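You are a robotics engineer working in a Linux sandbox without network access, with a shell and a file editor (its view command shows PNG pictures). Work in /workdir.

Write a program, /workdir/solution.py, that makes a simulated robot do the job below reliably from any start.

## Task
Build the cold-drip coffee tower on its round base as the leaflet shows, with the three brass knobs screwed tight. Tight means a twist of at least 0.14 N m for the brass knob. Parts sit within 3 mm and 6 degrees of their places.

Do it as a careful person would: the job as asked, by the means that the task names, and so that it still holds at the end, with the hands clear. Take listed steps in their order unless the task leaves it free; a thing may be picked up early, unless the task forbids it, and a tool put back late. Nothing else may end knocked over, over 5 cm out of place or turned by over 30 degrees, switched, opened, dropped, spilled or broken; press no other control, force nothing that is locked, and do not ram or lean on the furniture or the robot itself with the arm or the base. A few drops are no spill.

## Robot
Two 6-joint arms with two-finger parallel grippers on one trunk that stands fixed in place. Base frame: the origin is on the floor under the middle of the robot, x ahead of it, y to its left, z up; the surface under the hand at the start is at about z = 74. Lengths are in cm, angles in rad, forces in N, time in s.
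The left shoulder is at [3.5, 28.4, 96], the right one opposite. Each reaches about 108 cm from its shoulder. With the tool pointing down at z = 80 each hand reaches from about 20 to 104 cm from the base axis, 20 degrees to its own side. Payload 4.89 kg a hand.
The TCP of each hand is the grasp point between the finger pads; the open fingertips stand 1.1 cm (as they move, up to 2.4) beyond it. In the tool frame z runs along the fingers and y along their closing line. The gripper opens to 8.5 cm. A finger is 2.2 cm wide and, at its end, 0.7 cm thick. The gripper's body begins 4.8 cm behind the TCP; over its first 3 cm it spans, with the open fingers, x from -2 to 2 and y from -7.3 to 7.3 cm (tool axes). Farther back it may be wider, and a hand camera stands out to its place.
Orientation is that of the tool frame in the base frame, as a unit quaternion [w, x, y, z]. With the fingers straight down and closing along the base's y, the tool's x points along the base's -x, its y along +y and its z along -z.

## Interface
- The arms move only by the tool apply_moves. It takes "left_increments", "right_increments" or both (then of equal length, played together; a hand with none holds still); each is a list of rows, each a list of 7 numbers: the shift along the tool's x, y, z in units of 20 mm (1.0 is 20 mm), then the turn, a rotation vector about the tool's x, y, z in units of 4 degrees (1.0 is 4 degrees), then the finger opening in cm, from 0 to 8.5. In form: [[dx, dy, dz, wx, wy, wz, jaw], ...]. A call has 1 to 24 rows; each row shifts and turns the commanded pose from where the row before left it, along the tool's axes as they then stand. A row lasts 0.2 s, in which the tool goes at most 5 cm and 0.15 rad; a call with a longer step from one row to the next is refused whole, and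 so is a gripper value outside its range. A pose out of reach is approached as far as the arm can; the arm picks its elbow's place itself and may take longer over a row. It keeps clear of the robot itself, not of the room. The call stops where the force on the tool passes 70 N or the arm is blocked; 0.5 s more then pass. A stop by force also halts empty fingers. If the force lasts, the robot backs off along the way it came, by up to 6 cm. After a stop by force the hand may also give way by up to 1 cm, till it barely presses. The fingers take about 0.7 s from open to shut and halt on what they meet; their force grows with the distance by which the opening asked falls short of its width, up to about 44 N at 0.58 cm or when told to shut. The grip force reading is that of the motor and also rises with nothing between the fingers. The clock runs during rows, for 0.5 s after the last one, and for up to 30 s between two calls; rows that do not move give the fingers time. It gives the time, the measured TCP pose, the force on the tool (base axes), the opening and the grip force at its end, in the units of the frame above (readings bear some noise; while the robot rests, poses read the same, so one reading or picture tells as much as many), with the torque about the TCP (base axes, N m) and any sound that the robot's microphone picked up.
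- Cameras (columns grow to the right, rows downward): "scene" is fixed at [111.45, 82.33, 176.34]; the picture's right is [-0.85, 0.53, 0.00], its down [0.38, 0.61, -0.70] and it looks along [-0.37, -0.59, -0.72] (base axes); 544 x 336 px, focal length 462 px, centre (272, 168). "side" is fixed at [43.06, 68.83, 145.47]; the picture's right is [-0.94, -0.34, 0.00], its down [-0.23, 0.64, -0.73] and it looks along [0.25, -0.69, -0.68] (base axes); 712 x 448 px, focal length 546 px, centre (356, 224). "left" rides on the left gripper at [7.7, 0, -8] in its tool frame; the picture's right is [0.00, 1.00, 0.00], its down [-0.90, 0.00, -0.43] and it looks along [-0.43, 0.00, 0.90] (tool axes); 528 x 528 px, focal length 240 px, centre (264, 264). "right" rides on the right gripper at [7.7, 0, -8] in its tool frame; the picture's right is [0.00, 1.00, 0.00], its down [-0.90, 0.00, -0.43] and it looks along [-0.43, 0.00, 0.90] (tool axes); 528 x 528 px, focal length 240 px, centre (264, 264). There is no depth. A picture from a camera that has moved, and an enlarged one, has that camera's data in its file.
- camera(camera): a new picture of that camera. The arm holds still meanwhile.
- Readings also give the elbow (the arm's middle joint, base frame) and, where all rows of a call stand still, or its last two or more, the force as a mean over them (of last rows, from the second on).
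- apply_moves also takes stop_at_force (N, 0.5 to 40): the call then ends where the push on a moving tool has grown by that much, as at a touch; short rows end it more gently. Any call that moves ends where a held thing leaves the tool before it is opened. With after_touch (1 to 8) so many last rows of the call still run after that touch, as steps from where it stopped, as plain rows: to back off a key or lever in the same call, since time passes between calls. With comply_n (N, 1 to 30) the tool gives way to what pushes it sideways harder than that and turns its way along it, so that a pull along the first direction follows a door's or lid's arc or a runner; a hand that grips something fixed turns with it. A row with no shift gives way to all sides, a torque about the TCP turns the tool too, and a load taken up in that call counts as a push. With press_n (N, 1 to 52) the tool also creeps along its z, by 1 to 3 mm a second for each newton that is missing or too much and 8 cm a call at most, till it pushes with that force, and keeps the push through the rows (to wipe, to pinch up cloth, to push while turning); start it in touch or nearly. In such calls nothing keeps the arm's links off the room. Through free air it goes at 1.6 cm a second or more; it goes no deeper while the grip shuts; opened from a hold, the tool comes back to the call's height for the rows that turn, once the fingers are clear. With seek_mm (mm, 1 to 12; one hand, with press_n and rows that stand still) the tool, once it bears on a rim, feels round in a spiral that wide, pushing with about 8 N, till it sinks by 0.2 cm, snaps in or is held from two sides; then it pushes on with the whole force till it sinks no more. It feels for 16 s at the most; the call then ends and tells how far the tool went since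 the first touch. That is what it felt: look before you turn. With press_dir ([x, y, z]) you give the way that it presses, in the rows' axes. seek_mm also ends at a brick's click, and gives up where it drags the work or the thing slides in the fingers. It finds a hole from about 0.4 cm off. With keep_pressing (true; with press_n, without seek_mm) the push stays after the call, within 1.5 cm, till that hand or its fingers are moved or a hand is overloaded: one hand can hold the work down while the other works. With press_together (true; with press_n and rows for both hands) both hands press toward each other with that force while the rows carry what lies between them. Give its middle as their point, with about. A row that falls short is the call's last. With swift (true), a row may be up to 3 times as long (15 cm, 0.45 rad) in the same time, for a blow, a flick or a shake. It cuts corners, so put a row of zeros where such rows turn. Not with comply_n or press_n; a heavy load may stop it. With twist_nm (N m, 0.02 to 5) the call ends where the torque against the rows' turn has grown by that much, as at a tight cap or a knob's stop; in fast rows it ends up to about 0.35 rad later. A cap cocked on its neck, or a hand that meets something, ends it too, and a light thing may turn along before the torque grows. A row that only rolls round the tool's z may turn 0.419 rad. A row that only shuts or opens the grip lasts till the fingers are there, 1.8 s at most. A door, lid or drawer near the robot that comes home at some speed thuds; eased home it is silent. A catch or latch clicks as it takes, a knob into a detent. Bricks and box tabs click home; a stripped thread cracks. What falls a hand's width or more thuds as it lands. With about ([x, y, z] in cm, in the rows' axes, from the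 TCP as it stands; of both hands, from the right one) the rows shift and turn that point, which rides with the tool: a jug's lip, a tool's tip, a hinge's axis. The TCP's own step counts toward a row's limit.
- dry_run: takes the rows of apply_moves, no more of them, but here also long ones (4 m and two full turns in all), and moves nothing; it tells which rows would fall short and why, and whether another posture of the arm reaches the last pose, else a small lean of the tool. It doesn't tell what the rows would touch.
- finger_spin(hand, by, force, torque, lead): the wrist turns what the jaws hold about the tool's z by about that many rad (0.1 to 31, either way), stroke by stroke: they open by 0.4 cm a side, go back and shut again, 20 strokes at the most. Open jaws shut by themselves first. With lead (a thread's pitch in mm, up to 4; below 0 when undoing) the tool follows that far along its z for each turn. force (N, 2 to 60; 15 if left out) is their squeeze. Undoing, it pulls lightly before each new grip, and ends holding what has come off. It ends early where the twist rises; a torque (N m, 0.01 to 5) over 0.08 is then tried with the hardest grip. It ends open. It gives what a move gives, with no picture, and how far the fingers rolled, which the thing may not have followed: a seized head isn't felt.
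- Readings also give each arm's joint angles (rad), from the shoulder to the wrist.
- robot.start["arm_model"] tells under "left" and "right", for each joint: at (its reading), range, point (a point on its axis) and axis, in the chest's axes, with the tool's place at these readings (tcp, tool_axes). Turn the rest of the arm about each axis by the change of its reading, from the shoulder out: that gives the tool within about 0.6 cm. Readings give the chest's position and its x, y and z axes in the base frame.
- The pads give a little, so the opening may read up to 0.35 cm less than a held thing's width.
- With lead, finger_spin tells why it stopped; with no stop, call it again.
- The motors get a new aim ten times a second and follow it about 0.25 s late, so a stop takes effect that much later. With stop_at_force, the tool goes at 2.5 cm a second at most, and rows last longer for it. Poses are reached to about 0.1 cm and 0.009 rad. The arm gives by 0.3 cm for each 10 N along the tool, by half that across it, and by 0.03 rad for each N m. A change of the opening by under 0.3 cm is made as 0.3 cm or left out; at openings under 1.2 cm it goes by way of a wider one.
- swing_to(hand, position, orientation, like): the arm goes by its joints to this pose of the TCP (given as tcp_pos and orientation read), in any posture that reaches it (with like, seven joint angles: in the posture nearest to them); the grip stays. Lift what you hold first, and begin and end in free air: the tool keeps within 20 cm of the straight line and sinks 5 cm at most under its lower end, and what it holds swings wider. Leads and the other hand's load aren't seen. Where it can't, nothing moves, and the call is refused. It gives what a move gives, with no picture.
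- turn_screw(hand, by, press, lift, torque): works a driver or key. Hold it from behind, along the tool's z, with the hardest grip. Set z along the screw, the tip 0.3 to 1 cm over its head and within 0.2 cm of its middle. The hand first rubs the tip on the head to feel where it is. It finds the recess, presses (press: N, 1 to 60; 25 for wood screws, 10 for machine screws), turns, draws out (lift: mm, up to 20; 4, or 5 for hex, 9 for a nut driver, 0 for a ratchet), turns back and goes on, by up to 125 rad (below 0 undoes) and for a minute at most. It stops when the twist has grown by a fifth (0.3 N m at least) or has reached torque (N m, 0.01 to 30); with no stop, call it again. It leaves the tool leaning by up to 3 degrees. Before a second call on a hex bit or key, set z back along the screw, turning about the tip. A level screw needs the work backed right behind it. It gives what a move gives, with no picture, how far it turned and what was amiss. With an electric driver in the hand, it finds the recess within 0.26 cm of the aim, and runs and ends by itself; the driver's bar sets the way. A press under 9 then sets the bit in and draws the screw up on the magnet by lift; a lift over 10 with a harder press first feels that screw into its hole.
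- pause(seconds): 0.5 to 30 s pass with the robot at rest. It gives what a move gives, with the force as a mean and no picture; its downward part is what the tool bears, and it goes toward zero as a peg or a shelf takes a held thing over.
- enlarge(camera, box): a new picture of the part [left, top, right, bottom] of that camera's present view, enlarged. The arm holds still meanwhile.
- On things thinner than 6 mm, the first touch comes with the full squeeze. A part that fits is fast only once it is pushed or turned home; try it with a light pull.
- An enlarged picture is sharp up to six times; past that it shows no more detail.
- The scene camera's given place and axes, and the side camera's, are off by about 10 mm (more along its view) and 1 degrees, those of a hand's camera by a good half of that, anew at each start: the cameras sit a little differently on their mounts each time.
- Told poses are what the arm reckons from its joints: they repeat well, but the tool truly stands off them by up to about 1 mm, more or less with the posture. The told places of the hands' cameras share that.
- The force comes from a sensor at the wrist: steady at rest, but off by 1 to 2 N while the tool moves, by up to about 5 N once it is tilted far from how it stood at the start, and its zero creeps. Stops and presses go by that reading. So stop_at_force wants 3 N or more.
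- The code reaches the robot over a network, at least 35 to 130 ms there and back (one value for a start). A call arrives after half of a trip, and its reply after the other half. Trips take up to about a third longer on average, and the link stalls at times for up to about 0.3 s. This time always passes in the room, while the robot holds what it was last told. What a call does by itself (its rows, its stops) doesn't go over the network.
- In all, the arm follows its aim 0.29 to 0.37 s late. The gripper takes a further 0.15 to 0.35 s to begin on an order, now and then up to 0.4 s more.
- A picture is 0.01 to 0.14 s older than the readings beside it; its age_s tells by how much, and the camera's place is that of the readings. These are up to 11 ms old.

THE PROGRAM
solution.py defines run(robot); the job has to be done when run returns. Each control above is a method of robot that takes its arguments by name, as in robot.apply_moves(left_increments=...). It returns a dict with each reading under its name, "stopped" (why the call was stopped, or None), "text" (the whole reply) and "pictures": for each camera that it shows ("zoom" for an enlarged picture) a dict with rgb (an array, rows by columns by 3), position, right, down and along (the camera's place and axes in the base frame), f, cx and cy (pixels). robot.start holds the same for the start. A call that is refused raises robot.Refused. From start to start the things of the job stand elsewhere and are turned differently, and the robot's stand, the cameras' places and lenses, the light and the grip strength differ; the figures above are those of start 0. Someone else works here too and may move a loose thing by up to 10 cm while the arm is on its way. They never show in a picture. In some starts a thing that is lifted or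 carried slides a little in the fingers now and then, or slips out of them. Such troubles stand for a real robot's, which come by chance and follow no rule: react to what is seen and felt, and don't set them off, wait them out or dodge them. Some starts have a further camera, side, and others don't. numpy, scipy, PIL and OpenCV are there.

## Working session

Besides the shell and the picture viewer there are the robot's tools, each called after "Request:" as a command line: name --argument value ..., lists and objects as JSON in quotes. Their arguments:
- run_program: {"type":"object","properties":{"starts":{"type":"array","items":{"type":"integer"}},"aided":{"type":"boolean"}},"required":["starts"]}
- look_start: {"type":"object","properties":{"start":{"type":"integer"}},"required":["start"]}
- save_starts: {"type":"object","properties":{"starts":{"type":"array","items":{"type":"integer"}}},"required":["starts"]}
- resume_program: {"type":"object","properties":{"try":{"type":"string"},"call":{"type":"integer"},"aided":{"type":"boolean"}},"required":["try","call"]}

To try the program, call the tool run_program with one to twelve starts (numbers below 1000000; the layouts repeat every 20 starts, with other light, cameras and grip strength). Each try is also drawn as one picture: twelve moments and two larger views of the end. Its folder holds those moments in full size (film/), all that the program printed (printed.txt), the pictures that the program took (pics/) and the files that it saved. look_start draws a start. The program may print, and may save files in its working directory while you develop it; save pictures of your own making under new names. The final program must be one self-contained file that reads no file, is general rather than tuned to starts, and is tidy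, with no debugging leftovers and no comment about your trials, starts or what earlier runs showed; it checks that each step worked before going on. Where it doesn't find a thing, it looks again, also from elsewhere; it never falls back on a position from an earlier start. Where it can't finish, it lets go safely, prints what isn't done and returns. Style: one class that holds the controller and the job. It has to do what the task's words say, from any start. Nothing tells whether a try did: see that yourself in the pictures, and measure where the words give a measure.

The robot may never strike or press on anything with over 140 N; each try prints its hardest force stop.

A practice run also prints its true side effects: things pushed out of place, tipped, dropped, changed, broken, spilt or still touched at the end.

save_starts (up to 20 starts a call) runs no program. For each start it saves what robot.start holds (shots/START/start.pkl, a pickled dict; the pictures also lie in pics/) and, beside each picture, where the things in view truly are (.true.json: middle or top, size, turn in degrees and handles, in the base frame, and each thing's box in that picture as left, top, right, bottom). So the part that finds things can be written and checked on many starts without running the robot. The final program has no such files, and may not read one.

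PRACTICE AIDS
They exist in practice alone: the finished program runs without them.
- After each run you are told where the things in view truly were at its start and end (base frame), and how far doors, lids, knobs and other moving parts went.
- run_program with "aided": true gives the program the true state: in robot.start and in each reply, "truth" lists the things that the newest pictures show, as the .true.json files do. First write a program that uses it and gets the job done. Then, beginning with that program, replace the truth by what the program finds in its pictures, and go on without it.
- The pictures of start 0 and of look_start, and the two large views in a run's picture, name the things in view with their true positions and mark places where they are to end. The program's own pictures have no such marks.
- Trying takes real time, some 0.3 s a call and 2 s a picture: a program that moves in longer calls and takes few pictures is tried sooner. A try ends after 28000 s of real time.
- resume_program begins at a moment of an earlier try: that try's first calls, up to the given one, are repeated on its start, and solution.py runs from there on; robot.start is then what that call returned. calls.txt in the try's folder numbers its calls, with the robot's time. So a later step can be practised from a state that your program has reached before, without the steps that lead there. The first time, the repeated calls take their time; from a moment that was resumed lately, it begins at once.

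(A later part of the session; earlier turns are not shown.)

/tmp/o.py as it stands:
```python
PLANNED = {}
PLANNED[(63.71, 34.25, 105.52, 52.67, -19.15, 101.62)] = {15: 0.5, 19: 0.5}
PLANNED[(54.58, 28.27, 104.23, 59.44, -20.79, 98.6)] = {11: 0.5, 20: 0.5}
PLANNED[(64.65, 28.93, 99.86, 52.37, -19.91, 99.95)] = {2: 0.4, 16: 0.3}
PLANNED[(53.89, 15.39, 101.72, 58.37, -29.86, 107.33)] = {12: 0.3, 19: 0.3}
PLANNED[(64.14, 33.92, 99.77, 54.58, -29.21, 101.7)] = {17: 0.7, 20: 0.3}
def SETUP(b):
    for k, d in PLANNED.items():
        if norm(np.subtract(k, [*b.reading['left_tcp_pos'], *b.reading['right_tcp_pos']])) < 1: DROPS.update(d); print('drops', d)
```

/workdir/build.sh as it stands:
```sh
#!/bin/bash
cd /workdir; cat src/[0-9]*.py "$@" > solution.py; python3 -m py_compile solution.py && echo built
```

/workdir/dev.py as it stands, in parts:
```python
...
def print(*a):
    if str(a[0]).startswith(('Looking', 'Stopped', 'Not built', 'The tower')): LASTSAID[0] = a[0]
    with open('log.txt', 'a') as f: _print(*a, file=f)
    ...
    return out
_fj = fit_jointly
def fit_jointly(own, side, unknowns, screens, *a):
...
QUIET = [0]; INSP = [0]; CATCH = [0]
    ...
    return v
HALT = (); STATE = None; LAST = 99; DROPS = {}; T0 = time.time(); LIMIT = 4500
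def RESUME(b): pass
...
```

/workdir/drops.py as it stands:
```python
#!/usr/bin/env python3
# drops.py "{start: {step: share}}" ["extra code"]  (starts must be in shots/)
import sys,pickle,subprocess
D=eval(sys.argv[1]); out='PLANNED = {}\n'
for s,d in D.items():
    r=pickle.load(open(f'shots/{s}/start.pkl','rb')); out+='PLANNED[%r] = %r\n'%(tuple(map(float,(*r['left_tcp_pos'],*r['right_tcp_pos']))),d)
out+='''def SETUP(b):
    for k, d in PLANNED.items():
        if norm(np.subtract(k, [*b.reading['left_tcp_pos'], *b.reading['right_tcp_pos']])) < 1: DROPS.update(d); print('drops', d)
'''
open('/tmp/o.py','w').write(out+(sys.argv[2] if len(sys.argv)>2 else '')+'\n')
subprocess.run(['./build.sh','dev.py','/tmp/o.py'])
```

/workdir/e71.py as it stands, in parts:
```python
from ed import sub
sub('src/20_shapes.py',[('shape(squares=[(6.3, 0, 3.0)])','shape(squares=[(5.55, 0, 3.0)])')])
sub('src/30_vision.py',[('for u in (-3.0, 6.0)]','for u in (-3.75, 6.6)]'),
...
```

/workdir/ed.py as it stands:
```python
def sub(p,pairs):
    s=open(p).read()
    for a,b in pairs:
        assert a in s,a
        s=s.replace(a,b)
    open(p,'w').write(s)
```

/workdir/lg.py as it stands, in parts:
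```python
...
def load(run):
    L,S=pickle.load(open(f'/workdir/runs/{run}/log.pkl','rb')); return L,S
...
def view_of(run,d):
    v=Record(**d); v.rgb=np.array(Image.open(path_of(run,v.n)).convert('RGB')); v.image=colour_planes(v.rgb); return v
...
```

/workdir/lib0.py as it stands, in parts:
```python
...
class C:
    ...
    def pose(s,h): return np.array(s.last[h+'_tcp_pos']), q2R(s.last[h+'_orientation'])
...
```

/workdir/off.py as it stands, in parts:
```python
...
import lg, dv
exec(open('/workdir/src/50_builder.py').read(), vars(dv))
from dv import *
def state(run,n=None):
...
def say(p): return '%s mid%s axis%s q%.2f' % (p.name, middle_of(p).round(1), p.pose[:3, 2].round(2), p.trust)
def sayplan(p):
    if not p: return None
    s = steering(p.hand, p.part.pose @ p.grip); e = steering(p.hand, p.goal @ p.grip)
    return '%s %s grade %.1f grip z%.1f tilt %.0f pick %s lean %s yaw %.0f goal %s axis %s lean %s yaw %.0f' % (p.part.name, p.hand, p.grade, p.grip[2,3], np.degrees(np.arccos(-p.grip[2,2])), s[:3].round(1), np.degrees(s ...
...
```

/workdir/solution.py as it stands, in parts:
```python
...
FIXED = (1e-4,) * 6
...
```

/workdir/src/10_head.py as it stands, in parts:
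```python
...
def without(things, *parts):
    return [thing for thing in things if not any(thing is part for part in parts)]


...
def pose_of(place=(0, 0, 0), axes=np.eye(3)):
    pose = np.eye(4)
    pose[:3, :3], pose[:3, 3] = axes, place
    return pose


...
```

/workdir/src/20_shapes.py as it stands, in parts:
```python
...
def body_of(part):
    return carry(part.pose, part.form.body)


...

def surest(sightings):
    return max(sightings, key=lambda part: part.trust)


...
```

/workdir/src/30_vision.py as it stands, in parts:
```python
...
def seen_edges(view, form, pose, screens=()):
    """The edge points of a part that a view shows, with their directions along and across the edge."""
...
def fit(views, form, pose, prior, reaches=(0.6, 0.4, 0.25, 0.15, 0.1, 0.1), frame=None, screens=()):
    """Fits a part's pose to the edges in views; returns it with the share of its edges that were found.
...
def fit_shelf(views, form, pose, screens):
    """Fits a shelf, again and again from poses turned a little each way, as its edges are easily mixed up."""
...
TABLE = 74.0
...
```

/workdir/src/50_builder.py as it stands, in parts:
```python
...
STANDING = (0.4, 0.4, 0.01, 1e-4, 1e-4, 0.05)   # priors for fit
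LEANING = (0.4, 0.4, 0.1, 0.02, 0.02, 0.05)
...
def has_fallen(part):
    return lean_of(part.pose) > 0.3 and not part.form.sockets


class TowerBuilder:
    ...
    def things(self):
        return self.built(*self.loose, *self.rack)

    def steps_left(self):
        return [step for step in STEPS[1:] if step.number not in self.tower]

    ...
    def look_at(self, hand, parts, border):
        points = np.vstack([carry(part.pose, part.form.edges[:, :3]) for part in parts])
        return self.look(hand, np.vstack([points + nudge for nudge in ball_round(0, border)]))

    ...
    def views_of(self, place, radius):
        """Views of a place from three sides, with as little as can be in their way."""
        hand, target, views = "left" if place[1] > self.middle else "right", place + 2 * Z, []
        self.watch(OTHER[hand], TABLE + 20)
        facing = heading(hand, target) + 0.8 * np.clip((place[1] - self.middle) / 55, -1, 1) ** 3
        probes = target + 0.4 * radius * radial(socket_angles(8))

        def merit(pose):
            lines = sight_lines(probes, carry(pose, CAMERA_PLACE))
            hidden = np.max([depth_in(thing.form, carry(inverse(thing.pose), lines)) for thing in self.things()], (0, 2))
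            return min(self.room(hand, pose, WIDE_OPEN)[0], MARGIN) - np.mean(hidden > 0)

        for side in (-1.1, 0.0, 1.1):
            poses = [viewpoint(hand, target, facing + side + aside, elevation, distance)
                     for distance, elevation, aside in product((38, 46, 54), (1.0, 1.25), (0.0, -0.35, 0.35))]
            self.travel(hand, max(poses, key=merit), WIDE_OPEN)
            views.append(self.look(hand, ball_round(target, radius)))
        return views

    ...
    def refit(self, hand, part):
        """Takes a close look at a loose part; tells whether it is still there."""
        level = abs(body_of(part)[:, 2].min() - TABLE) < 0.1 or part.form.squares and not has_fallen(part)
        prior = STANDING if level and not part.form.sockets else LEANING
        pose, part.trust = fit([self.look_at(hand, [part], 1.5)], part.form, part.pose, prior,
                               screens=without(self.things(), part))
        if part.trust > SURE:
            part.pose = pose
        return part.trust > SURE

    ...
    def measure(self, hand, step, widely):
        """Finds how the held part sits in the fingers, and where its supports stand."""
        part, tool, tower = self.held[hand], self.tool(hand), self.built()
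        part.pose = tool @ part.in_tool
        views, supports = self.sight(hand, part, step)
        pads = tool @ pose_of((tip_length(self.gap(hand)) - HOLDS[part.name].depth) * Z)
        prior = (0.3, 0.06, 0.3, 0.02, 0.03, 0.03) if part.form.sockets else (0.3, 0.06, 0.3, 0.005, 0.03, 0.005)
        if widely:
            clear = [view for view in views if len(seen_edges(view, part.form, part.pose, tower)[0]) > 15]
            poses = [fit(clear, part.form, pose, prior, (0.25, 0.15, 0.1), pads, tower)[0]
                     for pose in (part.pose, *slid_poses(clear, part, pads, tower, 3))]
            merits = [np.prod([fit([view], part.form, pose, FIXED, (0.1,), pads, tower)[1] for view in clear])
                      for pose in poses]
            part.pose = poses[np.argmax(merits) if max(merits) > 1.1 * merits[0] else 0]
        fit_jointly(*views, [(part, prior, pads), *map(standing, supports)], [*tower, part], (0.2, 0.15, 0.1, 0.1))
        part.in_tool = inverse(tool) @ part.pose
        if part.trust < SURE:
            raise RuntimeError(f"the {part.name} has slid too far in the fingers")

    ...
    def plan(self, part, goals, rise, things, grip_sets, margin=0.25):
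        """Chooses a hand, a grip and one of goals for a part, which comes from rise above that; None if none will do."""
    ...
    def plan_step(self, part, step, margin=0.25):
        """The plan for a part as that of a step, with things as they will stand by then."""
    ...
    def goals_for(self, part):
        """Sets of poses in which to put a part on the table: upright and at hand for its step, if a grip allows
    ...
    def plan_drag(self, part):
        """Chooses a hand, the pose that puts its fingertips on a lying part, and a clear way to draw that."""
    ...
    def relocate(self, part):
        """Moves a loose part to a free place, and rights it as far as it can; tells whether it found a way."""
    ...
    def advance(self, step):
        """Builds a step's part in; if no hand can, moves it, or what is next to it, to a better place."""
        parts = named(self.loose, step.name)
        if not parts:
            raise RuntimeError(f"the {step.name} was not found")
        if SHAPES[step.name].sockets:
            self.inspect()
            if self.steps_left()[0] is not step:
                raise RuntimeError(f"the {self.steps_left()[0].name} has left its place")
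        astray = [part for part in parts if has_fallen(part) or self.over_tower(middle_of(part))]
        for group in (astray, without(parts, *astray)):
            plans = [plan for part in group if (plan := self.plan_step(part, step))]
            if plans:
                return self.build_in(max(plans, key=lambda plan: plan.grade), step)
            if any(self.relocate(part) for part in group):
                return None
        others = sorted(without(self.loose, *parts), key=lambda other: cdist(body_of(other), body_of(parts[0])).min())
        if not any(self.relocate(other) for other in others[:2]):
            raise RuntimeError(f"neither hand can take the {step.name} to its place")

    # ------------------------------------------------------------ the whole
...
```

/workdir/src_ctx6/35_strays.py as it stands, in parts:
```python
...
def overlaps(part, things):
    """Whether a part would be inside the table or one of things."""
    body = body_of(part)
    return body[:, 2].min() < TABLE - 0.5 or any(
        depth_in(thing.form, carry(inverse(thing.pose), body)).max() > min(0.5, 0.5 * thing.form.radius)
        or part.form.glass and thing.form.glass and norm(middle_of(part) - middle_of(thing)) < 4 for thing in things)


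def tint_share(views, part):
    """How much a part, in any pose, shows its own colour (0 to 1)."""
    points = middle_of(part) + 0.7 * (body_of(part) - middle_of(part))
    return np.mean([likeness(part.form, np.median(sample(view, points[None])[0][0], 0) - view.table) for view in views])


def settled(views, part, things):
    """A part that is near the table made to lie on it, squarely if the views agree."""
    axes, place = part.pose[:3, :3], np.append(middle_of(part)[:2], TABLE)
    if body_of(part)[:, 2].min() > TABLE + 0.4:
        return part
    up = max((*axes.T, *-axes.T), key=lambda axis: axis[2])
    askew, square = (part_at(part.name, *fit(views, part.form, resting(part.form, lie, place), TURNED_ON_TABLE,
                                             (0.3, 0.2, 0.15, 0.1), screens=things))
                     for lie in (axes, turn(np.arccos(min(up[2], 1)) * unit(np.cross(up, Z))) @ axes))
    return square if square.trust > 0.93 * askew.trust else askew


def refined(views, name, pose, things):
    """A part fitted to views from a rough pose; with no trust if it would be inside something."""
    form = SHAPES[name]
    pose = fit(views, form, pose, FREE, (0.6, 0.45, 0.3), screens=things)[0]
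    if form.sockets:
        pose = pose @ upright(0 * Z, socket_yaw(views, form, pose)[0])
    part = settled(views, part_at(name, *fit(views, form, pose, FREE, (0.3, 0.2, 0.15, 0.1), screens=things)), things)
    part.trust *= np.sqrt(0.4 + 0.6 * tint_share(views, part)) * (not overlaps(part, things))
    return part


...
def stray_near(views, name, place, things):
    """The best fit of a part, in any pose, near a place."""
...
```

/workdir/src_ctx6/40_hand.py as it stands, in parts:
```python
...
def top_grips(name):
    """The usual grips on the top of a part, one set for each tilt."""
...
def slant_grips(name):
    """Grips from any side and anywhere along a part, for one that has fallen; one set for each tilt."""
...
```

View /workdir/v/a.png

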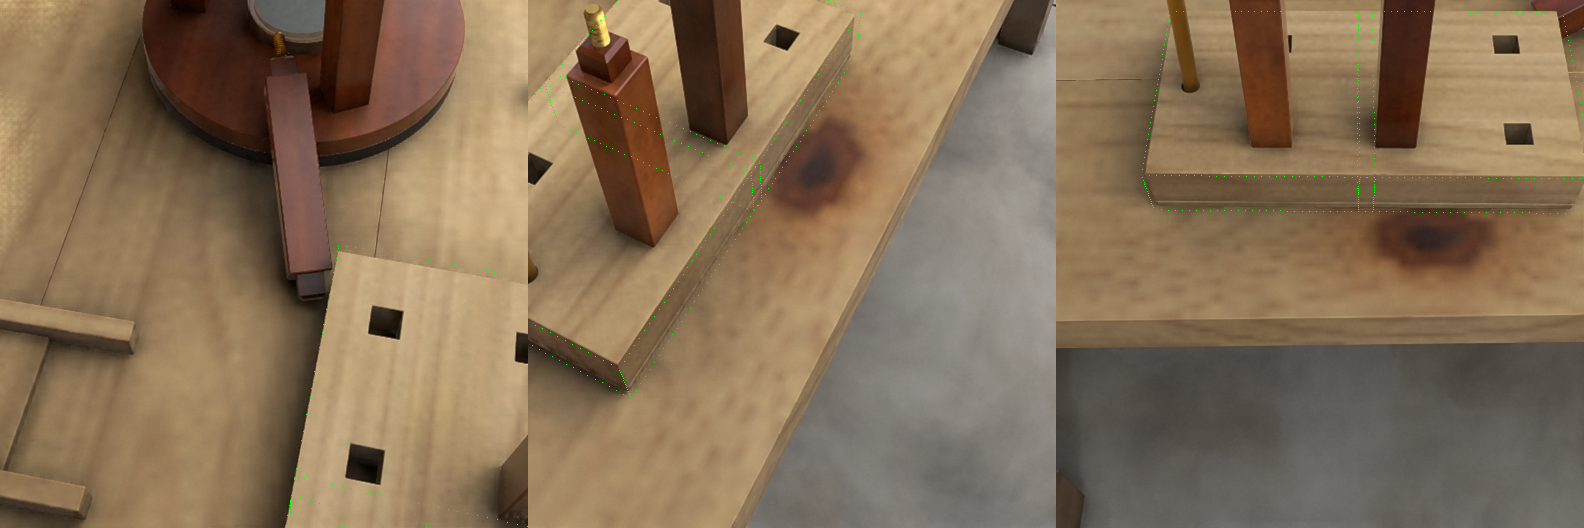

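```bash
cd /workdir && cat > e72.py <<'E'
from ed import sub
sub('src/50_builder.py',[
('''        level = abs(body_of(part)[:, 2].min() - TABLE) < 0.1 or part.form.squares and not has_fallen(part)
        prior = STANDING if level and not part.form.sockets else LEANING
        pose, part.trust = fit([self.look_at(hand, [part], 1.5)], part.form, part.pose, prior,
                               screens=without(self.things(), part))
''','''        views, others = [self.look_at(hand, [part], 1.5)], without(self.things(), part)
        if part.form.sockets:
            pose, part.trust = fit_shelf(views, part.form, part.pose, others)
        else:
            level = abs(body_of(part)[:, 2].min() - TABLE) < 0.1 or part.form.squares and not has_fallen(part)
            pose, part.trust = fit(views, part.form, part.pose, STANDING if level else LEANING, screens=others)
'''),
('''            part.pose = poses[np.argmax(merits) if max(merits) > 1.1 * merits[0] else 0]
''','''            part.pose = poses[np.argmax(merits) if max(merits) > 1.1 * merits[0] else 0]
            if part.form.sockets:
                part.pose = fit_shelf(views, part.form, part.pose, tower)[0]
'''),
("product((38, 46, 54), (1.0, 1.25), (0.0, -0.35, 0.35))]","product((38, 46, 54), (1.0, 1.25, 0.6), (0.0, -0.35, 0.35))]"),
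('''        others = sorted(without(self.loose, *parts), key=lambda other: cdist(body_of(other), body_of(parts[0])).min())
        if not any(self.relocate(other) for other in others[:2]):
            raise RuntimeError(f"neither hand can take the {step.name} to its place")
''','''        others = sorted(without(self.loose, *parts), key=lambda other: gap_between(other, parts[0]))
        if not any(self.relocate(other) for other in others[:2] if gap_between(other, parts[0]) < other.form.height + 4):
            self.loose = without(self.loose, *parts)
            raise RuntimeError(f"neither hand can take the {step.name} to its place")
''')])
sub('src/20_shapes.py',[('''def surest(''','''def gap_between(part, other):
    return cdist(body_of(part), body_of(other)).min()


def surest(''')])
sub('src/35_strays.py',[('''def settled(''','''def open_share(views, part, things):
    """How much of a part's outline is not hidden from views (0 to 1)."""
    shown, whole = (sum(len(seen_edges(view, part.form, part.pose, screens)[0]) for view in views)
                    for screens in (things, ()))
    return shown / max(whole, 1)


def settled('''),
('''    part.trust *= np.sqrt(0.4 + 0.6 * tint_share(views, part)) * (not overlaps(part, things))
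''','''    part.trust *= np.sqrt(0.4 + 0.6 * tint_share(views, part)) * min(open_share(views, part, things) / 0.6, 1)
    part.trust *= not overlaps(part, things)
''')])
E
python3 e72.py; cat > t76.py <<'E'
from off import *
import lg,time
run='024_start309'; b,L=state(run,413)
for t,u in zip(b.rack,(-.75,.6)): t.pose=t.pose@pose_of(u*X)
b.loose=[p for p in b.loose if not has_fallen(p)]
e=[e for e in L if e[0]=='fit' and e[1][0]['n']==375][0]
vs=[lg.view_of(run,v) for v in e[1]]; t=time.time()
p=stray_near(vs,e[2],e[6],b.things()); print(say(p),time.time()-t); b.loose.append(p)
step=b.steps_left()[0]; print(sayplan(b.plan_step(p,step)),time.time()-t)
for g in b.goals_for(p):
    pl=g and b.plan(p,g,3.0,b.things(),top_grips(p.name)+slant_grips(p.name)); print(len(g),sayplan(pl),time.time()-t)
d=b.plan_drag(p); print(d and (d.hand,d.shift,d.grade))
E
python3 t76.py; ./rec.sh 024_start312 12;  ./rec.sh 024_start310 30; ./rec.sh 024_start308 30
```

```text
short post mid[67.4 17.9 76.9] axis[ 0.25 -0.9   0.35] q0.74 34.48629856109619
None 35.540053606033325
132 short post left grade 8.1 grip z4.6 tilt 90 pick [66.7 20.3 78. ] lean [  1. -21.] yaw -74 goal [57.2 58.3 75. ] axis [1. 0. 0.] lean [0. 0.] yaw -0 64.90183448791504
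288 short post left grade 8.2 grip z4.6 tilt 90 pick [66.7 20.3 78. ] lean [  1. -21.] yaw -74 goal [80.  58.3 75. ] axis [1. 0. 0.] lean [0. 0.] yaw 0 65.82297921180725
('left', array([6.98, 7.16, 0.  ]), np.float64(18.96222587585024))
FORCED DROP knob row 16 of 24 [57 -3 111]
Looking again: the knob slipped out of the fingers.
 NEAR [94.8 -54.2 74 ] [540, 542, 544] knob mid[94.8 -56.5 75.1] axis[-0.49 0.87 0.04] q0.21 
 NEAR [59.8 36 74 ] [547, 549, 551] knob mid[58.7 36.3 77.9] axis[-0.12 -0.99 -0.01] q0.23 
 NEAR [95.2 2.8 74 ] [554, 556, 558] knob mid[99.2 5.3 76.4] axis[0.97 -0.24 0.06] q0.30 
 NEAR [68.5 -3.7 101.3] [563, 565, 567] knob mid[72.5 -11 105.7] axis[-0.74 0.67 0.03] q0.25 
 NEAR [68.5 -3.8 90.4] [570, 572, 574] knob mid[72.1 -3.4 91.6] axis[0.93 0.36 0.01] q0.43 
 NEAR [68.6 -3.8 76.5] [577, 579, 581] knob mid[66.5 4 78.5] axis[0.07 -1 0.07] q0.39 
 RELOCATE at 581 knob mid[72.1 -3.4 91.6] axis[0.93 0.36 0.01] q0.43
 NO WAY
 RELOCATE at 581 flask mid[69.3 -47.3 79 ] axis[0 0 1] q0.39
== flask #582 t1120 right grade 17.4 pick [69.3 -47.3 83.3] lean [0 0] yaw 0 goal [83 -49.2 74.3] axis [0 0 1] lean [0 0] yaw -0
FORCED DROP carafe row 4 of 12 [59 -18 88]
Looking again: the carafe slipped out of the fingers.
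 NEAR [63 -28.2 74 ] [89, 91, 93] carafe mid[63 -26.7 76.9] axis[0 -1 -0] q0.43 
 RELOCATE at 93 carafe mid[63 -26.7 76.9] axis[0 -1 -0] q0.43
== carafe #94 t188 right grade 4.3 pick [62.5 -24.8 78.1] lean [-21 -29] yaw 96 goal [85.8 -52.7 74.3] axis [0 0 1] lean [0 60] yaw 80
 NEAR [85.8 -52.7 74.3] [115, 117, 119] carafe mid[85.7 -52.7 77.6] axis[0 0 1] q0.71 
== carafe #120 t255 right grade 17.4 pick [85.7 -52.7 80.6] lean [0 -0] yaw 0 goal [61 -7.7 77.1] axis [0 0 1] lean [0 -0] yaw 30
 over seat 0.25 CAUGHT carafe
 CHECK carafe q0.81 mm[-0.17 0.49 0.58] lean 0.0 
FORCED DROP knob row 9 of 30 [54 -34 110]
Looking again: the knob slipped out of the fingers.
 NEAR [76 -50.2 74 ] [555, 557, 559] knob mid[75.7 -50 75 ] axis[-0.94 0.35 0 ] q0.80 
 RELOCATE at 559 knob mid[75.7 -50 75 ] axis[-0.94 0.35 0 ] q0.80
== knob #560 t973 right grade 5.5 pick [74.9 -49.7 76.7] lean [0 -30] yaw -20 goal [58 -33.2 74.3] axis [0 0 1] lean [0 60] yaw -40
 NEAR [58 -33.2 74.3] [580, 582, 584] knob mid[57.9 -33.1 75.2] axis[0 0 1] q0.88 
== knob #585 t1020 right grade 15.8 pick [57.9 -33.1 76.7] lean [0 -0] yaw 0 goal [54.9 -8.6 101.3] axis [0 0 1] lean [0 -0] yaw 89
 CHECK knob q0.89 mm[-0.06 0.59 0.24] lean 0.0 
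Looking again: the middle shelf slipped out of the fingers.
 NEAR [62.2 22.5 74 ] [384, 386, 388] middle shelf mid[59.5 22.4 82.7] axis[0.76 0.23 0.6 ] q0.14 
 NEAR [93 41 74] [390, 392, 394] middle shelf mid[93.1 41 74.7] axis[0 0 1] q0.89 
== middle shelf #411 t766 left grade 17.3 pick [93.1 46 76.1] lean [0 -0] yaw 0 goal [76.6 -5.2 88.8] axis [0 0 1] lean [0 0] yaw -3
 CHECK middle shelf q0.95 mm[-0.78 0.8 1.46] lean 0.0 
Looking again: the flask lid slipped out of the fingers.
 NEAR [70.5 -43.3 74 ] [850, 852, 854] flask lid mid[70.4 -43.2 74.9] axis[0 0 1] q0.75 
== flask lid #855 t1787 right grade 15.0 pick [70.1 -43.2 77 ] lean [0 -8] yaw 0 goal [76.5 -5.3 108.3] axis [0 0 1] lean [0 -8] yaw 16
 CHECK flask lid q0.87 mm[-0.25 0.34 -0.24] lean 0.0 
```

```bash
cd /workdir && cat > t77.py <<'E'
from off import *
import lg,glob,os
tot=0
for d in sorted(glob.glob('runs/0*_start*')):
    run=os.path.basename(d)
    try: L,S=lg.load(run)
    except Exception: continue
    C=[e for e in L if e[0]=='call' and 'left_orientation' in e[4]]
    for i,e in enumerate(C):
        if e[2]=='apply_moves' and 'left the tool' in e[4]['text']:
            h='left' if 'left_increments' in e[3] else 'right'
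            if any(r[6]>0 for r in e[3][h+'_increments']): continue
            j=i-1
            while C[j][2]!='apply_moves' or h+'_increments' not in C[j][3] or C[j][3][h+'_increments'][-1][6]==0: j-=1
            g=[c for c in C[j+1:i+1] if c[2]=='apply_moves']
            print(run,e[1],'gap %.1f'%g[0][4][h+'_finger_gap'],'calls',len(g),'dt %.1f'%(e[4]['t']-g[0][4]['t']),'from',g[0][4][h+'_tcp_pos'],'to',e[4][h+'_tcp_pos'],len(e[3][h+'_increments']),e[4]['stopped'][:60], 'thud' in e[4]['text'])
E
python3 t77.py; grep -a -B6 "slipped" runs/024_start308/log.txt | cut -c1-260
```

```text
017_start296 467 gap 2.1 calls 3 dt 3.7 from [76.62, 24.64, 76.84] to [76.07, 29.64, 96.99] 24 stopped in row 6 (left hand): the held thing left the tool;  False
017_start297 115 gap 2.0 calls 3 dt 4.8 from [56.84, 15.94, 89.11] to [59.28, 9.22, 97.61] 24 stopped in row 12 (left hand): the held thing left the tool; True
018_start295 320 gap 2.0 calls 4 dt 12.3 from [63.42, 28.54, 86.34] to [72.82, -9.82, 109.99] 22 stopped in row 19 (left hand): the held thing left the tool; True
018_start296 267 gap 4.9 calls 3 dt 4.0 from [70.03, -28.29, 77.03] to [68.48, -27.49, 104.98] 24 stopped in row 10 (right hand): the held thing left the tool True
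018_start297 244 gap 4.9 calls 2 dt 1.5 from [52.4, -36.12, 80.89] to [52.34, -36.13, 84.88] 3 stopped in row 3 (right hand): the held thing left the tool; False
023_start301 876 gap 2.0 calls 3 dt 6.1 from [57.95, 33.21, 86.36] to [61.29, 18.97, 105.43] 24 stopped in row 20 (left hand): the held thing left the tool; True
023_start301 1145 gap 2.0 calls 3 dt 3.7 from [49.01, -16.23, 76.58] to [48.92, -16.3, 100.17] 24 stopped in row 7 (right hand): the held thing left the tool; True
023_start302 72 gap 2.1 calls 3 dt 5.5 from [80.68, 15.62, 76.7] to [84.28, 64.1, 83.24] 21 stopped in row 17 (left hand): the held thing left the tool; False
024_start308 351 gap 5.8 calls 2 dt 1.6 from [93.04, 45.5, 76.2] to [93.01, 45.51, 80.26] 3 stopped in row 3 (left hand): the held thing left the tool;  False
024_start308 823 gap 5.6 calls 3 dt 3.9 from [73.82, -45.15, 76.98] to [73.83, -45.18, 109.33] 24 stopped in row 9 (right hand): the held thing left the tool; True
      fit long post [343] q0.89 d[ 1.26 -0.53  0.  ] r[0. 0. 0.]
== middle shelf #343 t646 cpu82 left grade 17.4 pick [93.  45.5 76.1] lean [-0. -0.] yaw 0 goal [76.6 -5.2 88.9] axis [0. 0. 1.] lean [0. 0.] yaw -4
      fit middle shelf [345] q0.94 d[-0.08  0.12  1.44] r[-0.  -0.1  0.1]
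      fit middle shelf [348] q0.96 d[ 0.02 -0.32  0.15] r[ 0.  -0.   0.1]
      gap 5.81 F[0.6, -0.4, 0.0]
   #351 apply_ {} z80.26 F[0.6, 0.7, -0.9] gap4.75 stopped in row 3 ( stopped in row 3 (left hand): the held thing left the tool; the commanded pose is now the measured one
Looking again: the middle shelf slipped out of the fingers.
STOCK at 351 Looking again: the middle shelf slipped out of the fingers.
--
   CHECK valve stem q0.66 mm[ 0.12 -0.18 -1.04] lean 0.0 
== flask lid #814 t1709 cpu178 right grade 14.9 pick [ 73.7 -45.1  77. ] lean [ 0. -8.] yaw -0 goal [ 76.5  -5.2 108.4] axis [-0.  0.  1.] lean [-0. -8.] yaw 16
      fit flask lid [816] q0.89 d[ 1.06 -0.17  0.  ] r[ 0. -0. -0.]
      fit flask lid [819] q0.84 d[-0.09 -0.01  0.  ] r[ 0. -0. -0.]
      gap 5.61 F[-0.2, 0.1, 1.7]
   #823 apply_ {} z109.33 F[-0.4, -0.1, 1.1] gap0.53 stopped in row 9 ( heard: thud | stopped in row 9 (right hand): the held thing left the tool; the commanded pose is now the measured one
Looking again: the flask lid slipped out of the fingers.
STOCK at 823 Looking again: the flask lid slipped out of the fingers.
```

```bash
cd /workdir && sed -i 's/LIMIT = 4500/LIMIT = 5400/' dev.py && python3 - <<'E'
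s=open('dev.py').read()
s=s.replace("_fj = fit_jointly","""_fs = fit_shelf
def fit_shelf(views, form, pose, screens):
    QUIET[0] += 1; out = _fs(views, form, pose, screens); QUIET[0] -= 1
    fit(views, form, out[0], FIXED, (0.1,), screens=screens); return out
_fj = fit_jointly""",1)
open('dev.py','w').write(s)
E
./drops.py "{313:{19:.5},314:{19:.75,20:.5},315:{19:.25,5:.7},316:{13:.6,20:.7},317:{15:.4,19:.6},318:{8:.6,19:.4}}" && python3 -c "import solution" && python3 -m pyflakes solution.py 2>/dev/null | head; awk 'length>120' src/*.py | wc -l
```

```text
built
16
```

Request:
run_program --starts '[313,314,315,316,317,318]'

```text
start 313: the program ran to its end; ended at 1551 s after 762 calls; force stops 0; side effects: none; picture: runs/025_start313/film.png
truly, at the start (base frame, cm): tower base middle [58.4, 4.1, 75.2], turned -98.0 degrees; long post middle [58.0, 33.7, 83.2], turned -91.0 degrees; long post middle [57.9, 27.7, 83.2], turned -91.0 degrees; long post middle [57.8, 21.7, 83.2], turned -91.0 degrees; short post middle [52.0, 33.8, 82.4], turned -91.0 degrees; short post middle [51.9, 27.8, 82.4], turned -91.0 degrees; short post middle [51.8, 21.8, 82.4], turned -91.0 degrees; middle shelf middle [77.2, 28.1, 76.0], turned 152.0 degrees; top shelf middle [80.0, -13.2, 76.3], turned -94.0 degrees; cork coaster middle [85.3, 5.7, 74.6], turned -28.0 degrees; drip carafe middle [59.3, -11.5, 77.6], turned -80.0 degrees; funnel lid middle [45.1, -19.8, 74.9], turned 170.0 degrees; brew cylinder middle [61.8, -30.2, 78.3], turned -117.0 degrees; coffee basket middle [53.5, -22.2, 77.3], turned -65.0 degrees; shower disk middle [50.9, -34.3, 74.8], turned -153.0 degrees; water flask middle [70.0, -36.2, 79.0], turned 5.0 degrees
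truly, at the end (base frame, cm): tower base middle [58.4, 4.1, 75.2], turned -98.0 degrees; long post middle [64.5, 3.3, 82.6], turned -99.0 degrees; long post middle [54.6, -0.8, 82.6], turned -39.0 degrees; long post middle [56.1, 9.9, 82.6], turned -67.0 degrees; short post middle [62.3, 9.0, 95.7], turned -42.0 degrees; short post middle [60.7, -1.6, 95.7], turned -72.0 degrees; short post middle [52.3, 5.0, 95.7], turned -12.0 degrees; middle shelf middle [58.4, 4.1, 89.6], turned 142.0 degrees; top shelf middle [58.4, 4.1, 100.5], turned -38.0 degrees; cork coaster middle [58.5, 4.1, 76.6], turned -36.0 degrees; drip carafe middle [58.5, 4.3, 80.8], turned -68.0 degrees; funnel lid middle [58.5, 4.3, 84.7], turned -179.0 degrees; brew cylinder middle [58.4, 4.1, 91.0], turned -85.0 degrees; coffee basket middle [58.4, 4.1, 93.1], turned -56.0 degrees; shower disk middle [58.4, 4.1, 96.6], turned -116.0 degrees; water flask middle [58.4, 4.1, 104.0], turned 37.0 degrees

start 314: the program ran to its end; ended at 2267 s after 996 calls; force stops 0; side effects: dt lid on the floor; picture: runs/025_start314/film.png
truly, at the start (base frame, cm): tower base middle [67.9, -16.2, 75.2], turned -94.0 degrees; long post middle [56.8, 22.1, 83.2], turned -90.0 degrees; long post middle [56.8, 16.1, 83.2], turned -90.0 degrees; long post middle [56.8, 10.1, 83.2], turned -90.0 degrees; short post middle [50.8, 22.1, 82.4], turned -90.0 degrees; short post middle [50.8, 16.1, 82.4], turned -90.0 degrees; short post middle [50.8, 10.1, 82.4], turned -90.0 degrees; middle shelf middle [75.3, 19.0, 76.3], turned -68.0 degrees; top shelf middle [79.8, -38.7, 75.9], turned -1.0 degrees; cork coaster middle [85.5, -18.1, 74.6], turned -169.0 degrees; drip carafe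 middle [58.3, -30.8, 77.6], turned 125.0 degrees; funnel lid middle [52.0, -19.8, 74.9], turned 155.0 degrees; brew cylinder middle [70.2, -57.6, 78.3], turned 78.0 degrees; coffee basket middle [49.2, -28.0, 77.3], turned -86.0 degrees; shower disk middle [49.5, -42.7, 74.8], turned -127.0 degrees; water flask middle [62.9, -44.0, 79.0], turned -100.0 degrees
truly, at the end (base frame, cm): tower base middle [67.9, -16.2, 75.2], turned -94.0 degrees; long post middle [74.1, -16.7, 82.6], turned -94.0 degrees; long post middle [64.4, -21.3, 82.6], turned -36.0 degrees; long post middle [65.2, -10.6, 82.6], turned -63.0 degrees; short post middle [71.4, -11.0, 95.7], turned -125.0 degrees; short post middle [70.6, -21.8, 95.7], turned -68.0 degrees; short post middle [61.7, -15.7, 95.7], turned -8.0 degrees; middle shelf middle [67.9, -16.2, 89.6], turned -95.0 degrees; top shelf middle [67.9, -16.2, 100.5], turned -35.0 degrees; cork coaster middle [67.9, -16.1, 76.6], turned -174.0 degrees; drip carafe middle [67.9, -16.2, 80.8], turned 141.0 degrees; funnel lid middle [67.9, -16.1, 84.7], turned -149.0 degrees; brew cylinder middle [68.0, -16.2, 91.0], turned 92.0 degrees; coffee basket middle [68.0, -16.2, 93.1], turned -91.0 degrees; shower disk middle [67.9, -16.2, 96.6], turned -112.0 degrees; water flask middle [67.9, -16.3, 104.0], turned -85.0 degrees
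ended: last

start 315: the program ran to its end; ended at 1885 s after 800 calls; force stops 0; side effects: dt valve on the floor; picture: runs/025_start315/film.png
truly, at the start (base frame, cm): tower base middle [73.2, -0.5, 75.2], turned -96.0 degrees; long post middle [71.3, 31.2, 83.2], turned -115.0 degrees; long post middle [68.8, 25.8, 83.2], turned -115.0 degrees; long post middle [66.3, 20.4, 83.2], turned -115.0 degrees; short post middle [65.9, 33.8, 82.4], turned -115.0 degrees; short post middle [63.4, 28.3, 82.4], turned -115.0 degrees; short post middle [60.9, 22.9, 82.4], turned -115.0 degrees; middle shelf middle [92.3, 24.3, 75.9], turned -81.0 degrees; top shelf middle [91.6, -32.2, 75.6], turned 131.0 degrees; cork coaster middle [96.1, 4.0, 74.6], turned -108.0 degrees; drip carafe middle [69.6, -16.7, 77.6], turned -175.0 degrees; funnel lid middle [56.9, -2.7, 74.9], turned -116.0 degrees; brew cylinder middle [57.1, -38.1, 78.3], turned 54.0 degrees; coffee basket middle [49.0, -24.8, 77.3], turned -38.0 degrees; shower disk middle [53.2, -50.7, 74.8], turned 11.0 degrees; water flask middle [72.0, -41.2, 79.0], turned 137.0 degrees
truly, at the end (base frame, cm): tower base middle [73.2, -0.5, 75.2], turned -96.0 degrees; long post middle [70.7, 5.2, 82.6], turned 115.0 degrees; long post middle [69.6, -5.5, 82.7], turned -37.0 degrees; long post middle [79.4, -1.1, 82.6], turned -97.0 degrees; short post middle [67.0, 0.2, 95.7], turned 172.0 degrees; short post middle [75.7, -6.1, 95.7], turned 112.0 degrees; short post middle [76.9, 4.5, 95.7], turned -130.0 degrees; middle shelf middle [73.2, -0.5, 89.6], turned -156.0 degrees; top shelf middle [73.2, -0.4, 100.5], turned -156.0 degrees; cork coaster middle [73.2, -0.4, 76.6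], turned -114.0 degrees; drip carafe middle [73.3, -0.5, 80.8], turned 180.0 degrees; funnel lid middle [73.3, -0.5, 84.7], turned -121.0 degrees; brew cylinder middle [73.2, -0.5, 91.0], turned 68.0 degrees; coffee basket middle [73.3, -0.6, 93.1], turned -23.0 degrees; shower disk middle [73.3, -0.6, 96.6], turned 26.0 degrees; water flask middle [73.2, -0.4, 104.0], turned 151.0 degrees
ended: last

start 316: the program ran to its end; ended at 2296 s after 1010 calls; force stops 0; side effects: none; picture: runs/025_start316/film.png
truly, at the start (base frame, cm): tower base middle [72.9, 12.0, 75.2], turned -81.0 degrees; long post middle [59.6, 41.5, 83.2], turned -81.0 degrees; long post middle [60.5, 35.6, 83.2], turned -81.0 degrees; long post middle [61.4, 29.7, 83.2], turned -81.0 degrees; short post middle [53.7, 40.6, 82.4], turned -81.0 degrees; short post middle [54.6, 34.7, 82.4], turned -81.0 degrees; short post middle [55.5, 28.8, 82.4], turned -81.0 degrees; middle shelf middle [76.4, 40.6, 76.0], turned 134.0 degrees; top shelf middle [90.3, -7.5, 75.9], turned 8.0 degrees; cork coaster middle [86.6, 23.8, 74.6], turned 67.0 degrees; drip carafe middle [73.8, -6.4, 77.6], turned -85.0 degrees; funnel lid middle [63.9, -3.2, 74.9], turned -173.0 degrees; brew cylinder middle [57.3, 14.0, 78.3], turned -165.0 degrees; coffee basket middle [63.2, -15.4, 77.3], turned 107.0 degrees; shower disk middle [70.0, -28.3, 74.8], turned -72.0 degrees; water flask middle [83.9, -31.0, 79.0], turned 140.0 degrees
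truly, at the end (base frame, cm): tower base middle [72.9, 12.0, 75.2], turned -81.0 degrees; long post middle [70.6, 6.2, 82.7], turned -111.0 degrees; long post middle [69.0, 16.8, 82.6], turned -52.0 degrees; long post middle [79.0, 12.9, 82.7], turned 8.0 degrees; short post middle [76.7, 7.1, 95.8], turned 38.0 degrees; short post middle [66.7, 11.1, 95.7], turned 4.0 degrees; short post middle [75.2, 17.8, 95.7], turned -25.0 degrees; middle shelf middle [72.9, 12.0, 89.6], turned 98.0 degrees; top shelf middle [72.9, 12.0, 100.5], turned 98.0 degrees; cork coaster middle [72.9, 12.0, 76.6], turned 56.0 degrees; drip carafe middle [72.8, 12.0, 80.8], turned -76.0 degrees; funnel lid middle [72.9, 12.0, 84.7], turned -164.0 degrees; brew cylinder middle [72.9, 12.0, 91.0], turned -156.0 degrees; coffee basket middle [73.0, 12.0, 93.2], turned 117.0 degrees; shower disk middle [73.1, 12.0, 96.6], turned -4.0 degrees; water flask middle [83.9, -31.0, 79.0], turned 140.0 degrees
ended: last

start 317: the program ran to its end; ended at 2873 s after 1218 calls; force stops 0; side effects: dt knob2 on the floor; picture: runs/025_start317/film.png
truly, at the start (base frame, cm): tower base middle [68.0, -2.9, 75.2], turned -92.0 degrees; long post middle [58.6, 27.9, 83.2], turned -99.0 degrees; long post middle [57.6, 22.0, 83.2], turned -99.0 degrees; long post middle [56.7, 16.0, 83.2], turned -99.0 degrees; short post middle [52.6, 28.8, 82.4], turned -99.0 degrees; short post middle [51.7, 22.9, 82.4], turned -99.0 degrees; short post middle [50.8, 17.0, 82.4], turned -99.0 degrees; middle shelf middle [83.4, 26.1, 76.1], turned -95.0 degrees; top shelf middle [82.3, -22.7, 76.0], turned 178.0 degrees; cork coaster middle [88.9, 9.0, 74.6], turned -172.0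 degrees; drip carafe middle [84.3, -1.2, 77.6], turned -58.0 degrees; funnel lid middle [62.1, -32.3, 74.9], turned 22.0 degrees; brew cylinder middle [62.2, -20.8, 78.3], turned 53.0 degrees; coffee basket middle [52.4, -36.1, 77.3], turned -7.0 degrees; shower disk middle [75.3, -38.0, 74.8], turned -164.0 degrees; water flask middle [53.8, -53.0, 79.0], turned 101.0 degrees
truly, at the end (base frame, cm): tower base middle [68.0, -2.9, 75.2], turned -92.0 degrees; long post middle [65.1, 2.5, 82.6], turned -153.0 degrees; long post middle [64.7, -8.2, 82.7], turned -121.0 degrees; long post middle [74.2, -3.2, 82.6], turned -3.0 degrees; short post middle [70.9, -8.4, 95.8], turned -153.0 degrees; short post middle [61.8, -2.7, 95.8], turned -7.0 degrees; short post middle [71.3, 2.3, 95.7], turned -36.0 degrees; middle shelf middle [68.0, -2.9, 89.6], turned -92.0 degrees; top shelf middle [68.0, -2.9, 100.5], turned -152.0 degrees; cork coaster middle [67.9, -2.9, 76.6], turned 166.0 degrees; drip carafe middle [68.0, -2.9, 80.8], turned -60.0 degrees; funnel lid middle [68.0, -2.9, 84.7], turned 20.0 degrees; brew cylinder middle [68.0, -3.0, 91.0], turned 51.0 degrees; coffee basket middle [68.1, -2.9, 93.2], turned 11.0 degrees; shower disk middle [68.1, -2.9, 96.6], turned -147.0 degrees; water flask middle [53.8, -53.0, 79.0], turned 101.0 degrees
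ended: last

start 318: the program ran to its end; ended at 2134 s after 842 calls; force stops 0; side effects: dt valve on the floor; picture: runs/025_start318/film.png
truly, at the start (base frame, cm): tower base middle [73.3, -3.1, 75.2], turned -81.0 degrees; long post middle [59.1, 27.1, 83.2], turned -80.0 degrees; long post middle [60.1, 21.2, 83.2], turned -80.0 degrees; long post middle [61.2, 15.3, 83.2], turned -80.0 degrees; short post middle [53.1, 26.0, 82.4], turned -80.0 degrees; short post middle [54.2, 20.1, 82.4], turned -80.0 degrees; short post middle [55.3, 14.2, 82.4], turned -80.0 degrees; middle shelf middle [79.3, 23.3, 76.3], turned 8.0 degrees; top shelf middle [83.1, -23.5, 76.2], turned -175.0 degrees; cork coaster middle [87.5, 7.9, 74.6], turned -98.0 degrees; drip carafe middle [74.2, -39.9, 77.6], turned 0.0 degrees; funnel lid middle [58.0, -23.8, 74.9], turned 37.0 degrees; brew cylinder middle [66.7, -20.2, 78.3], turned -175.0 degrees; coffee basket middle [56.4, -10.1, 77.3], turned 170.0 degrees; shower disk middle [68.2, -32.1, 74.8], turned 5.0 degrees; water flask middle [63.3, -57.6, 79.0], turned 20.0 degrees
truly, at the end (base frame, cm): tower base middle [73.3, -3.1, 75.2], turned -81.0 degrees; long post middle [71.1, -8.9, 82.6], turned -111.0 degrees; long post middle [69.4, 1.7, 82.6], turned -51.0 degrees; long post middle [79.4, -2.1, 82.7], turned 9.0 degrees; short post middle [77.2, -7.9, 95.7], turned -145.0 degrees; short post middle [67.2, -4.0, 95.7], turned 5.0 degrees; short post middle [75.5, 2.7, 95.7], turned -25.0 degrees; middle shelf middle [73.3, -3.1, 89.6], turned -21.0 degrees; top shelf middle [73.3, -3.1, 100.5], turned -141.0 degrees; cork coaster middle [73.3, -3.2, 76.6], turned -109.0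 degrees; drip carafe middle [73.2, -3.1, 80.8], turned 29.0 degrees; funnel lid middle [73.2, -3.0, 84.7], turned 46.0 degrees; brew cylinder middle [73.4, -3.1, 91.0], turned -141.0 degrees; coffee basket middle [73.4, -3.1, 93.1], turned -161.0 degrees; shower disk middle [73.4, -3.1, 96.6], turned 34.0 degrees; water flask middle [73.3, -3.1, 104.0], turned 69.0 degrees
ended: last
```

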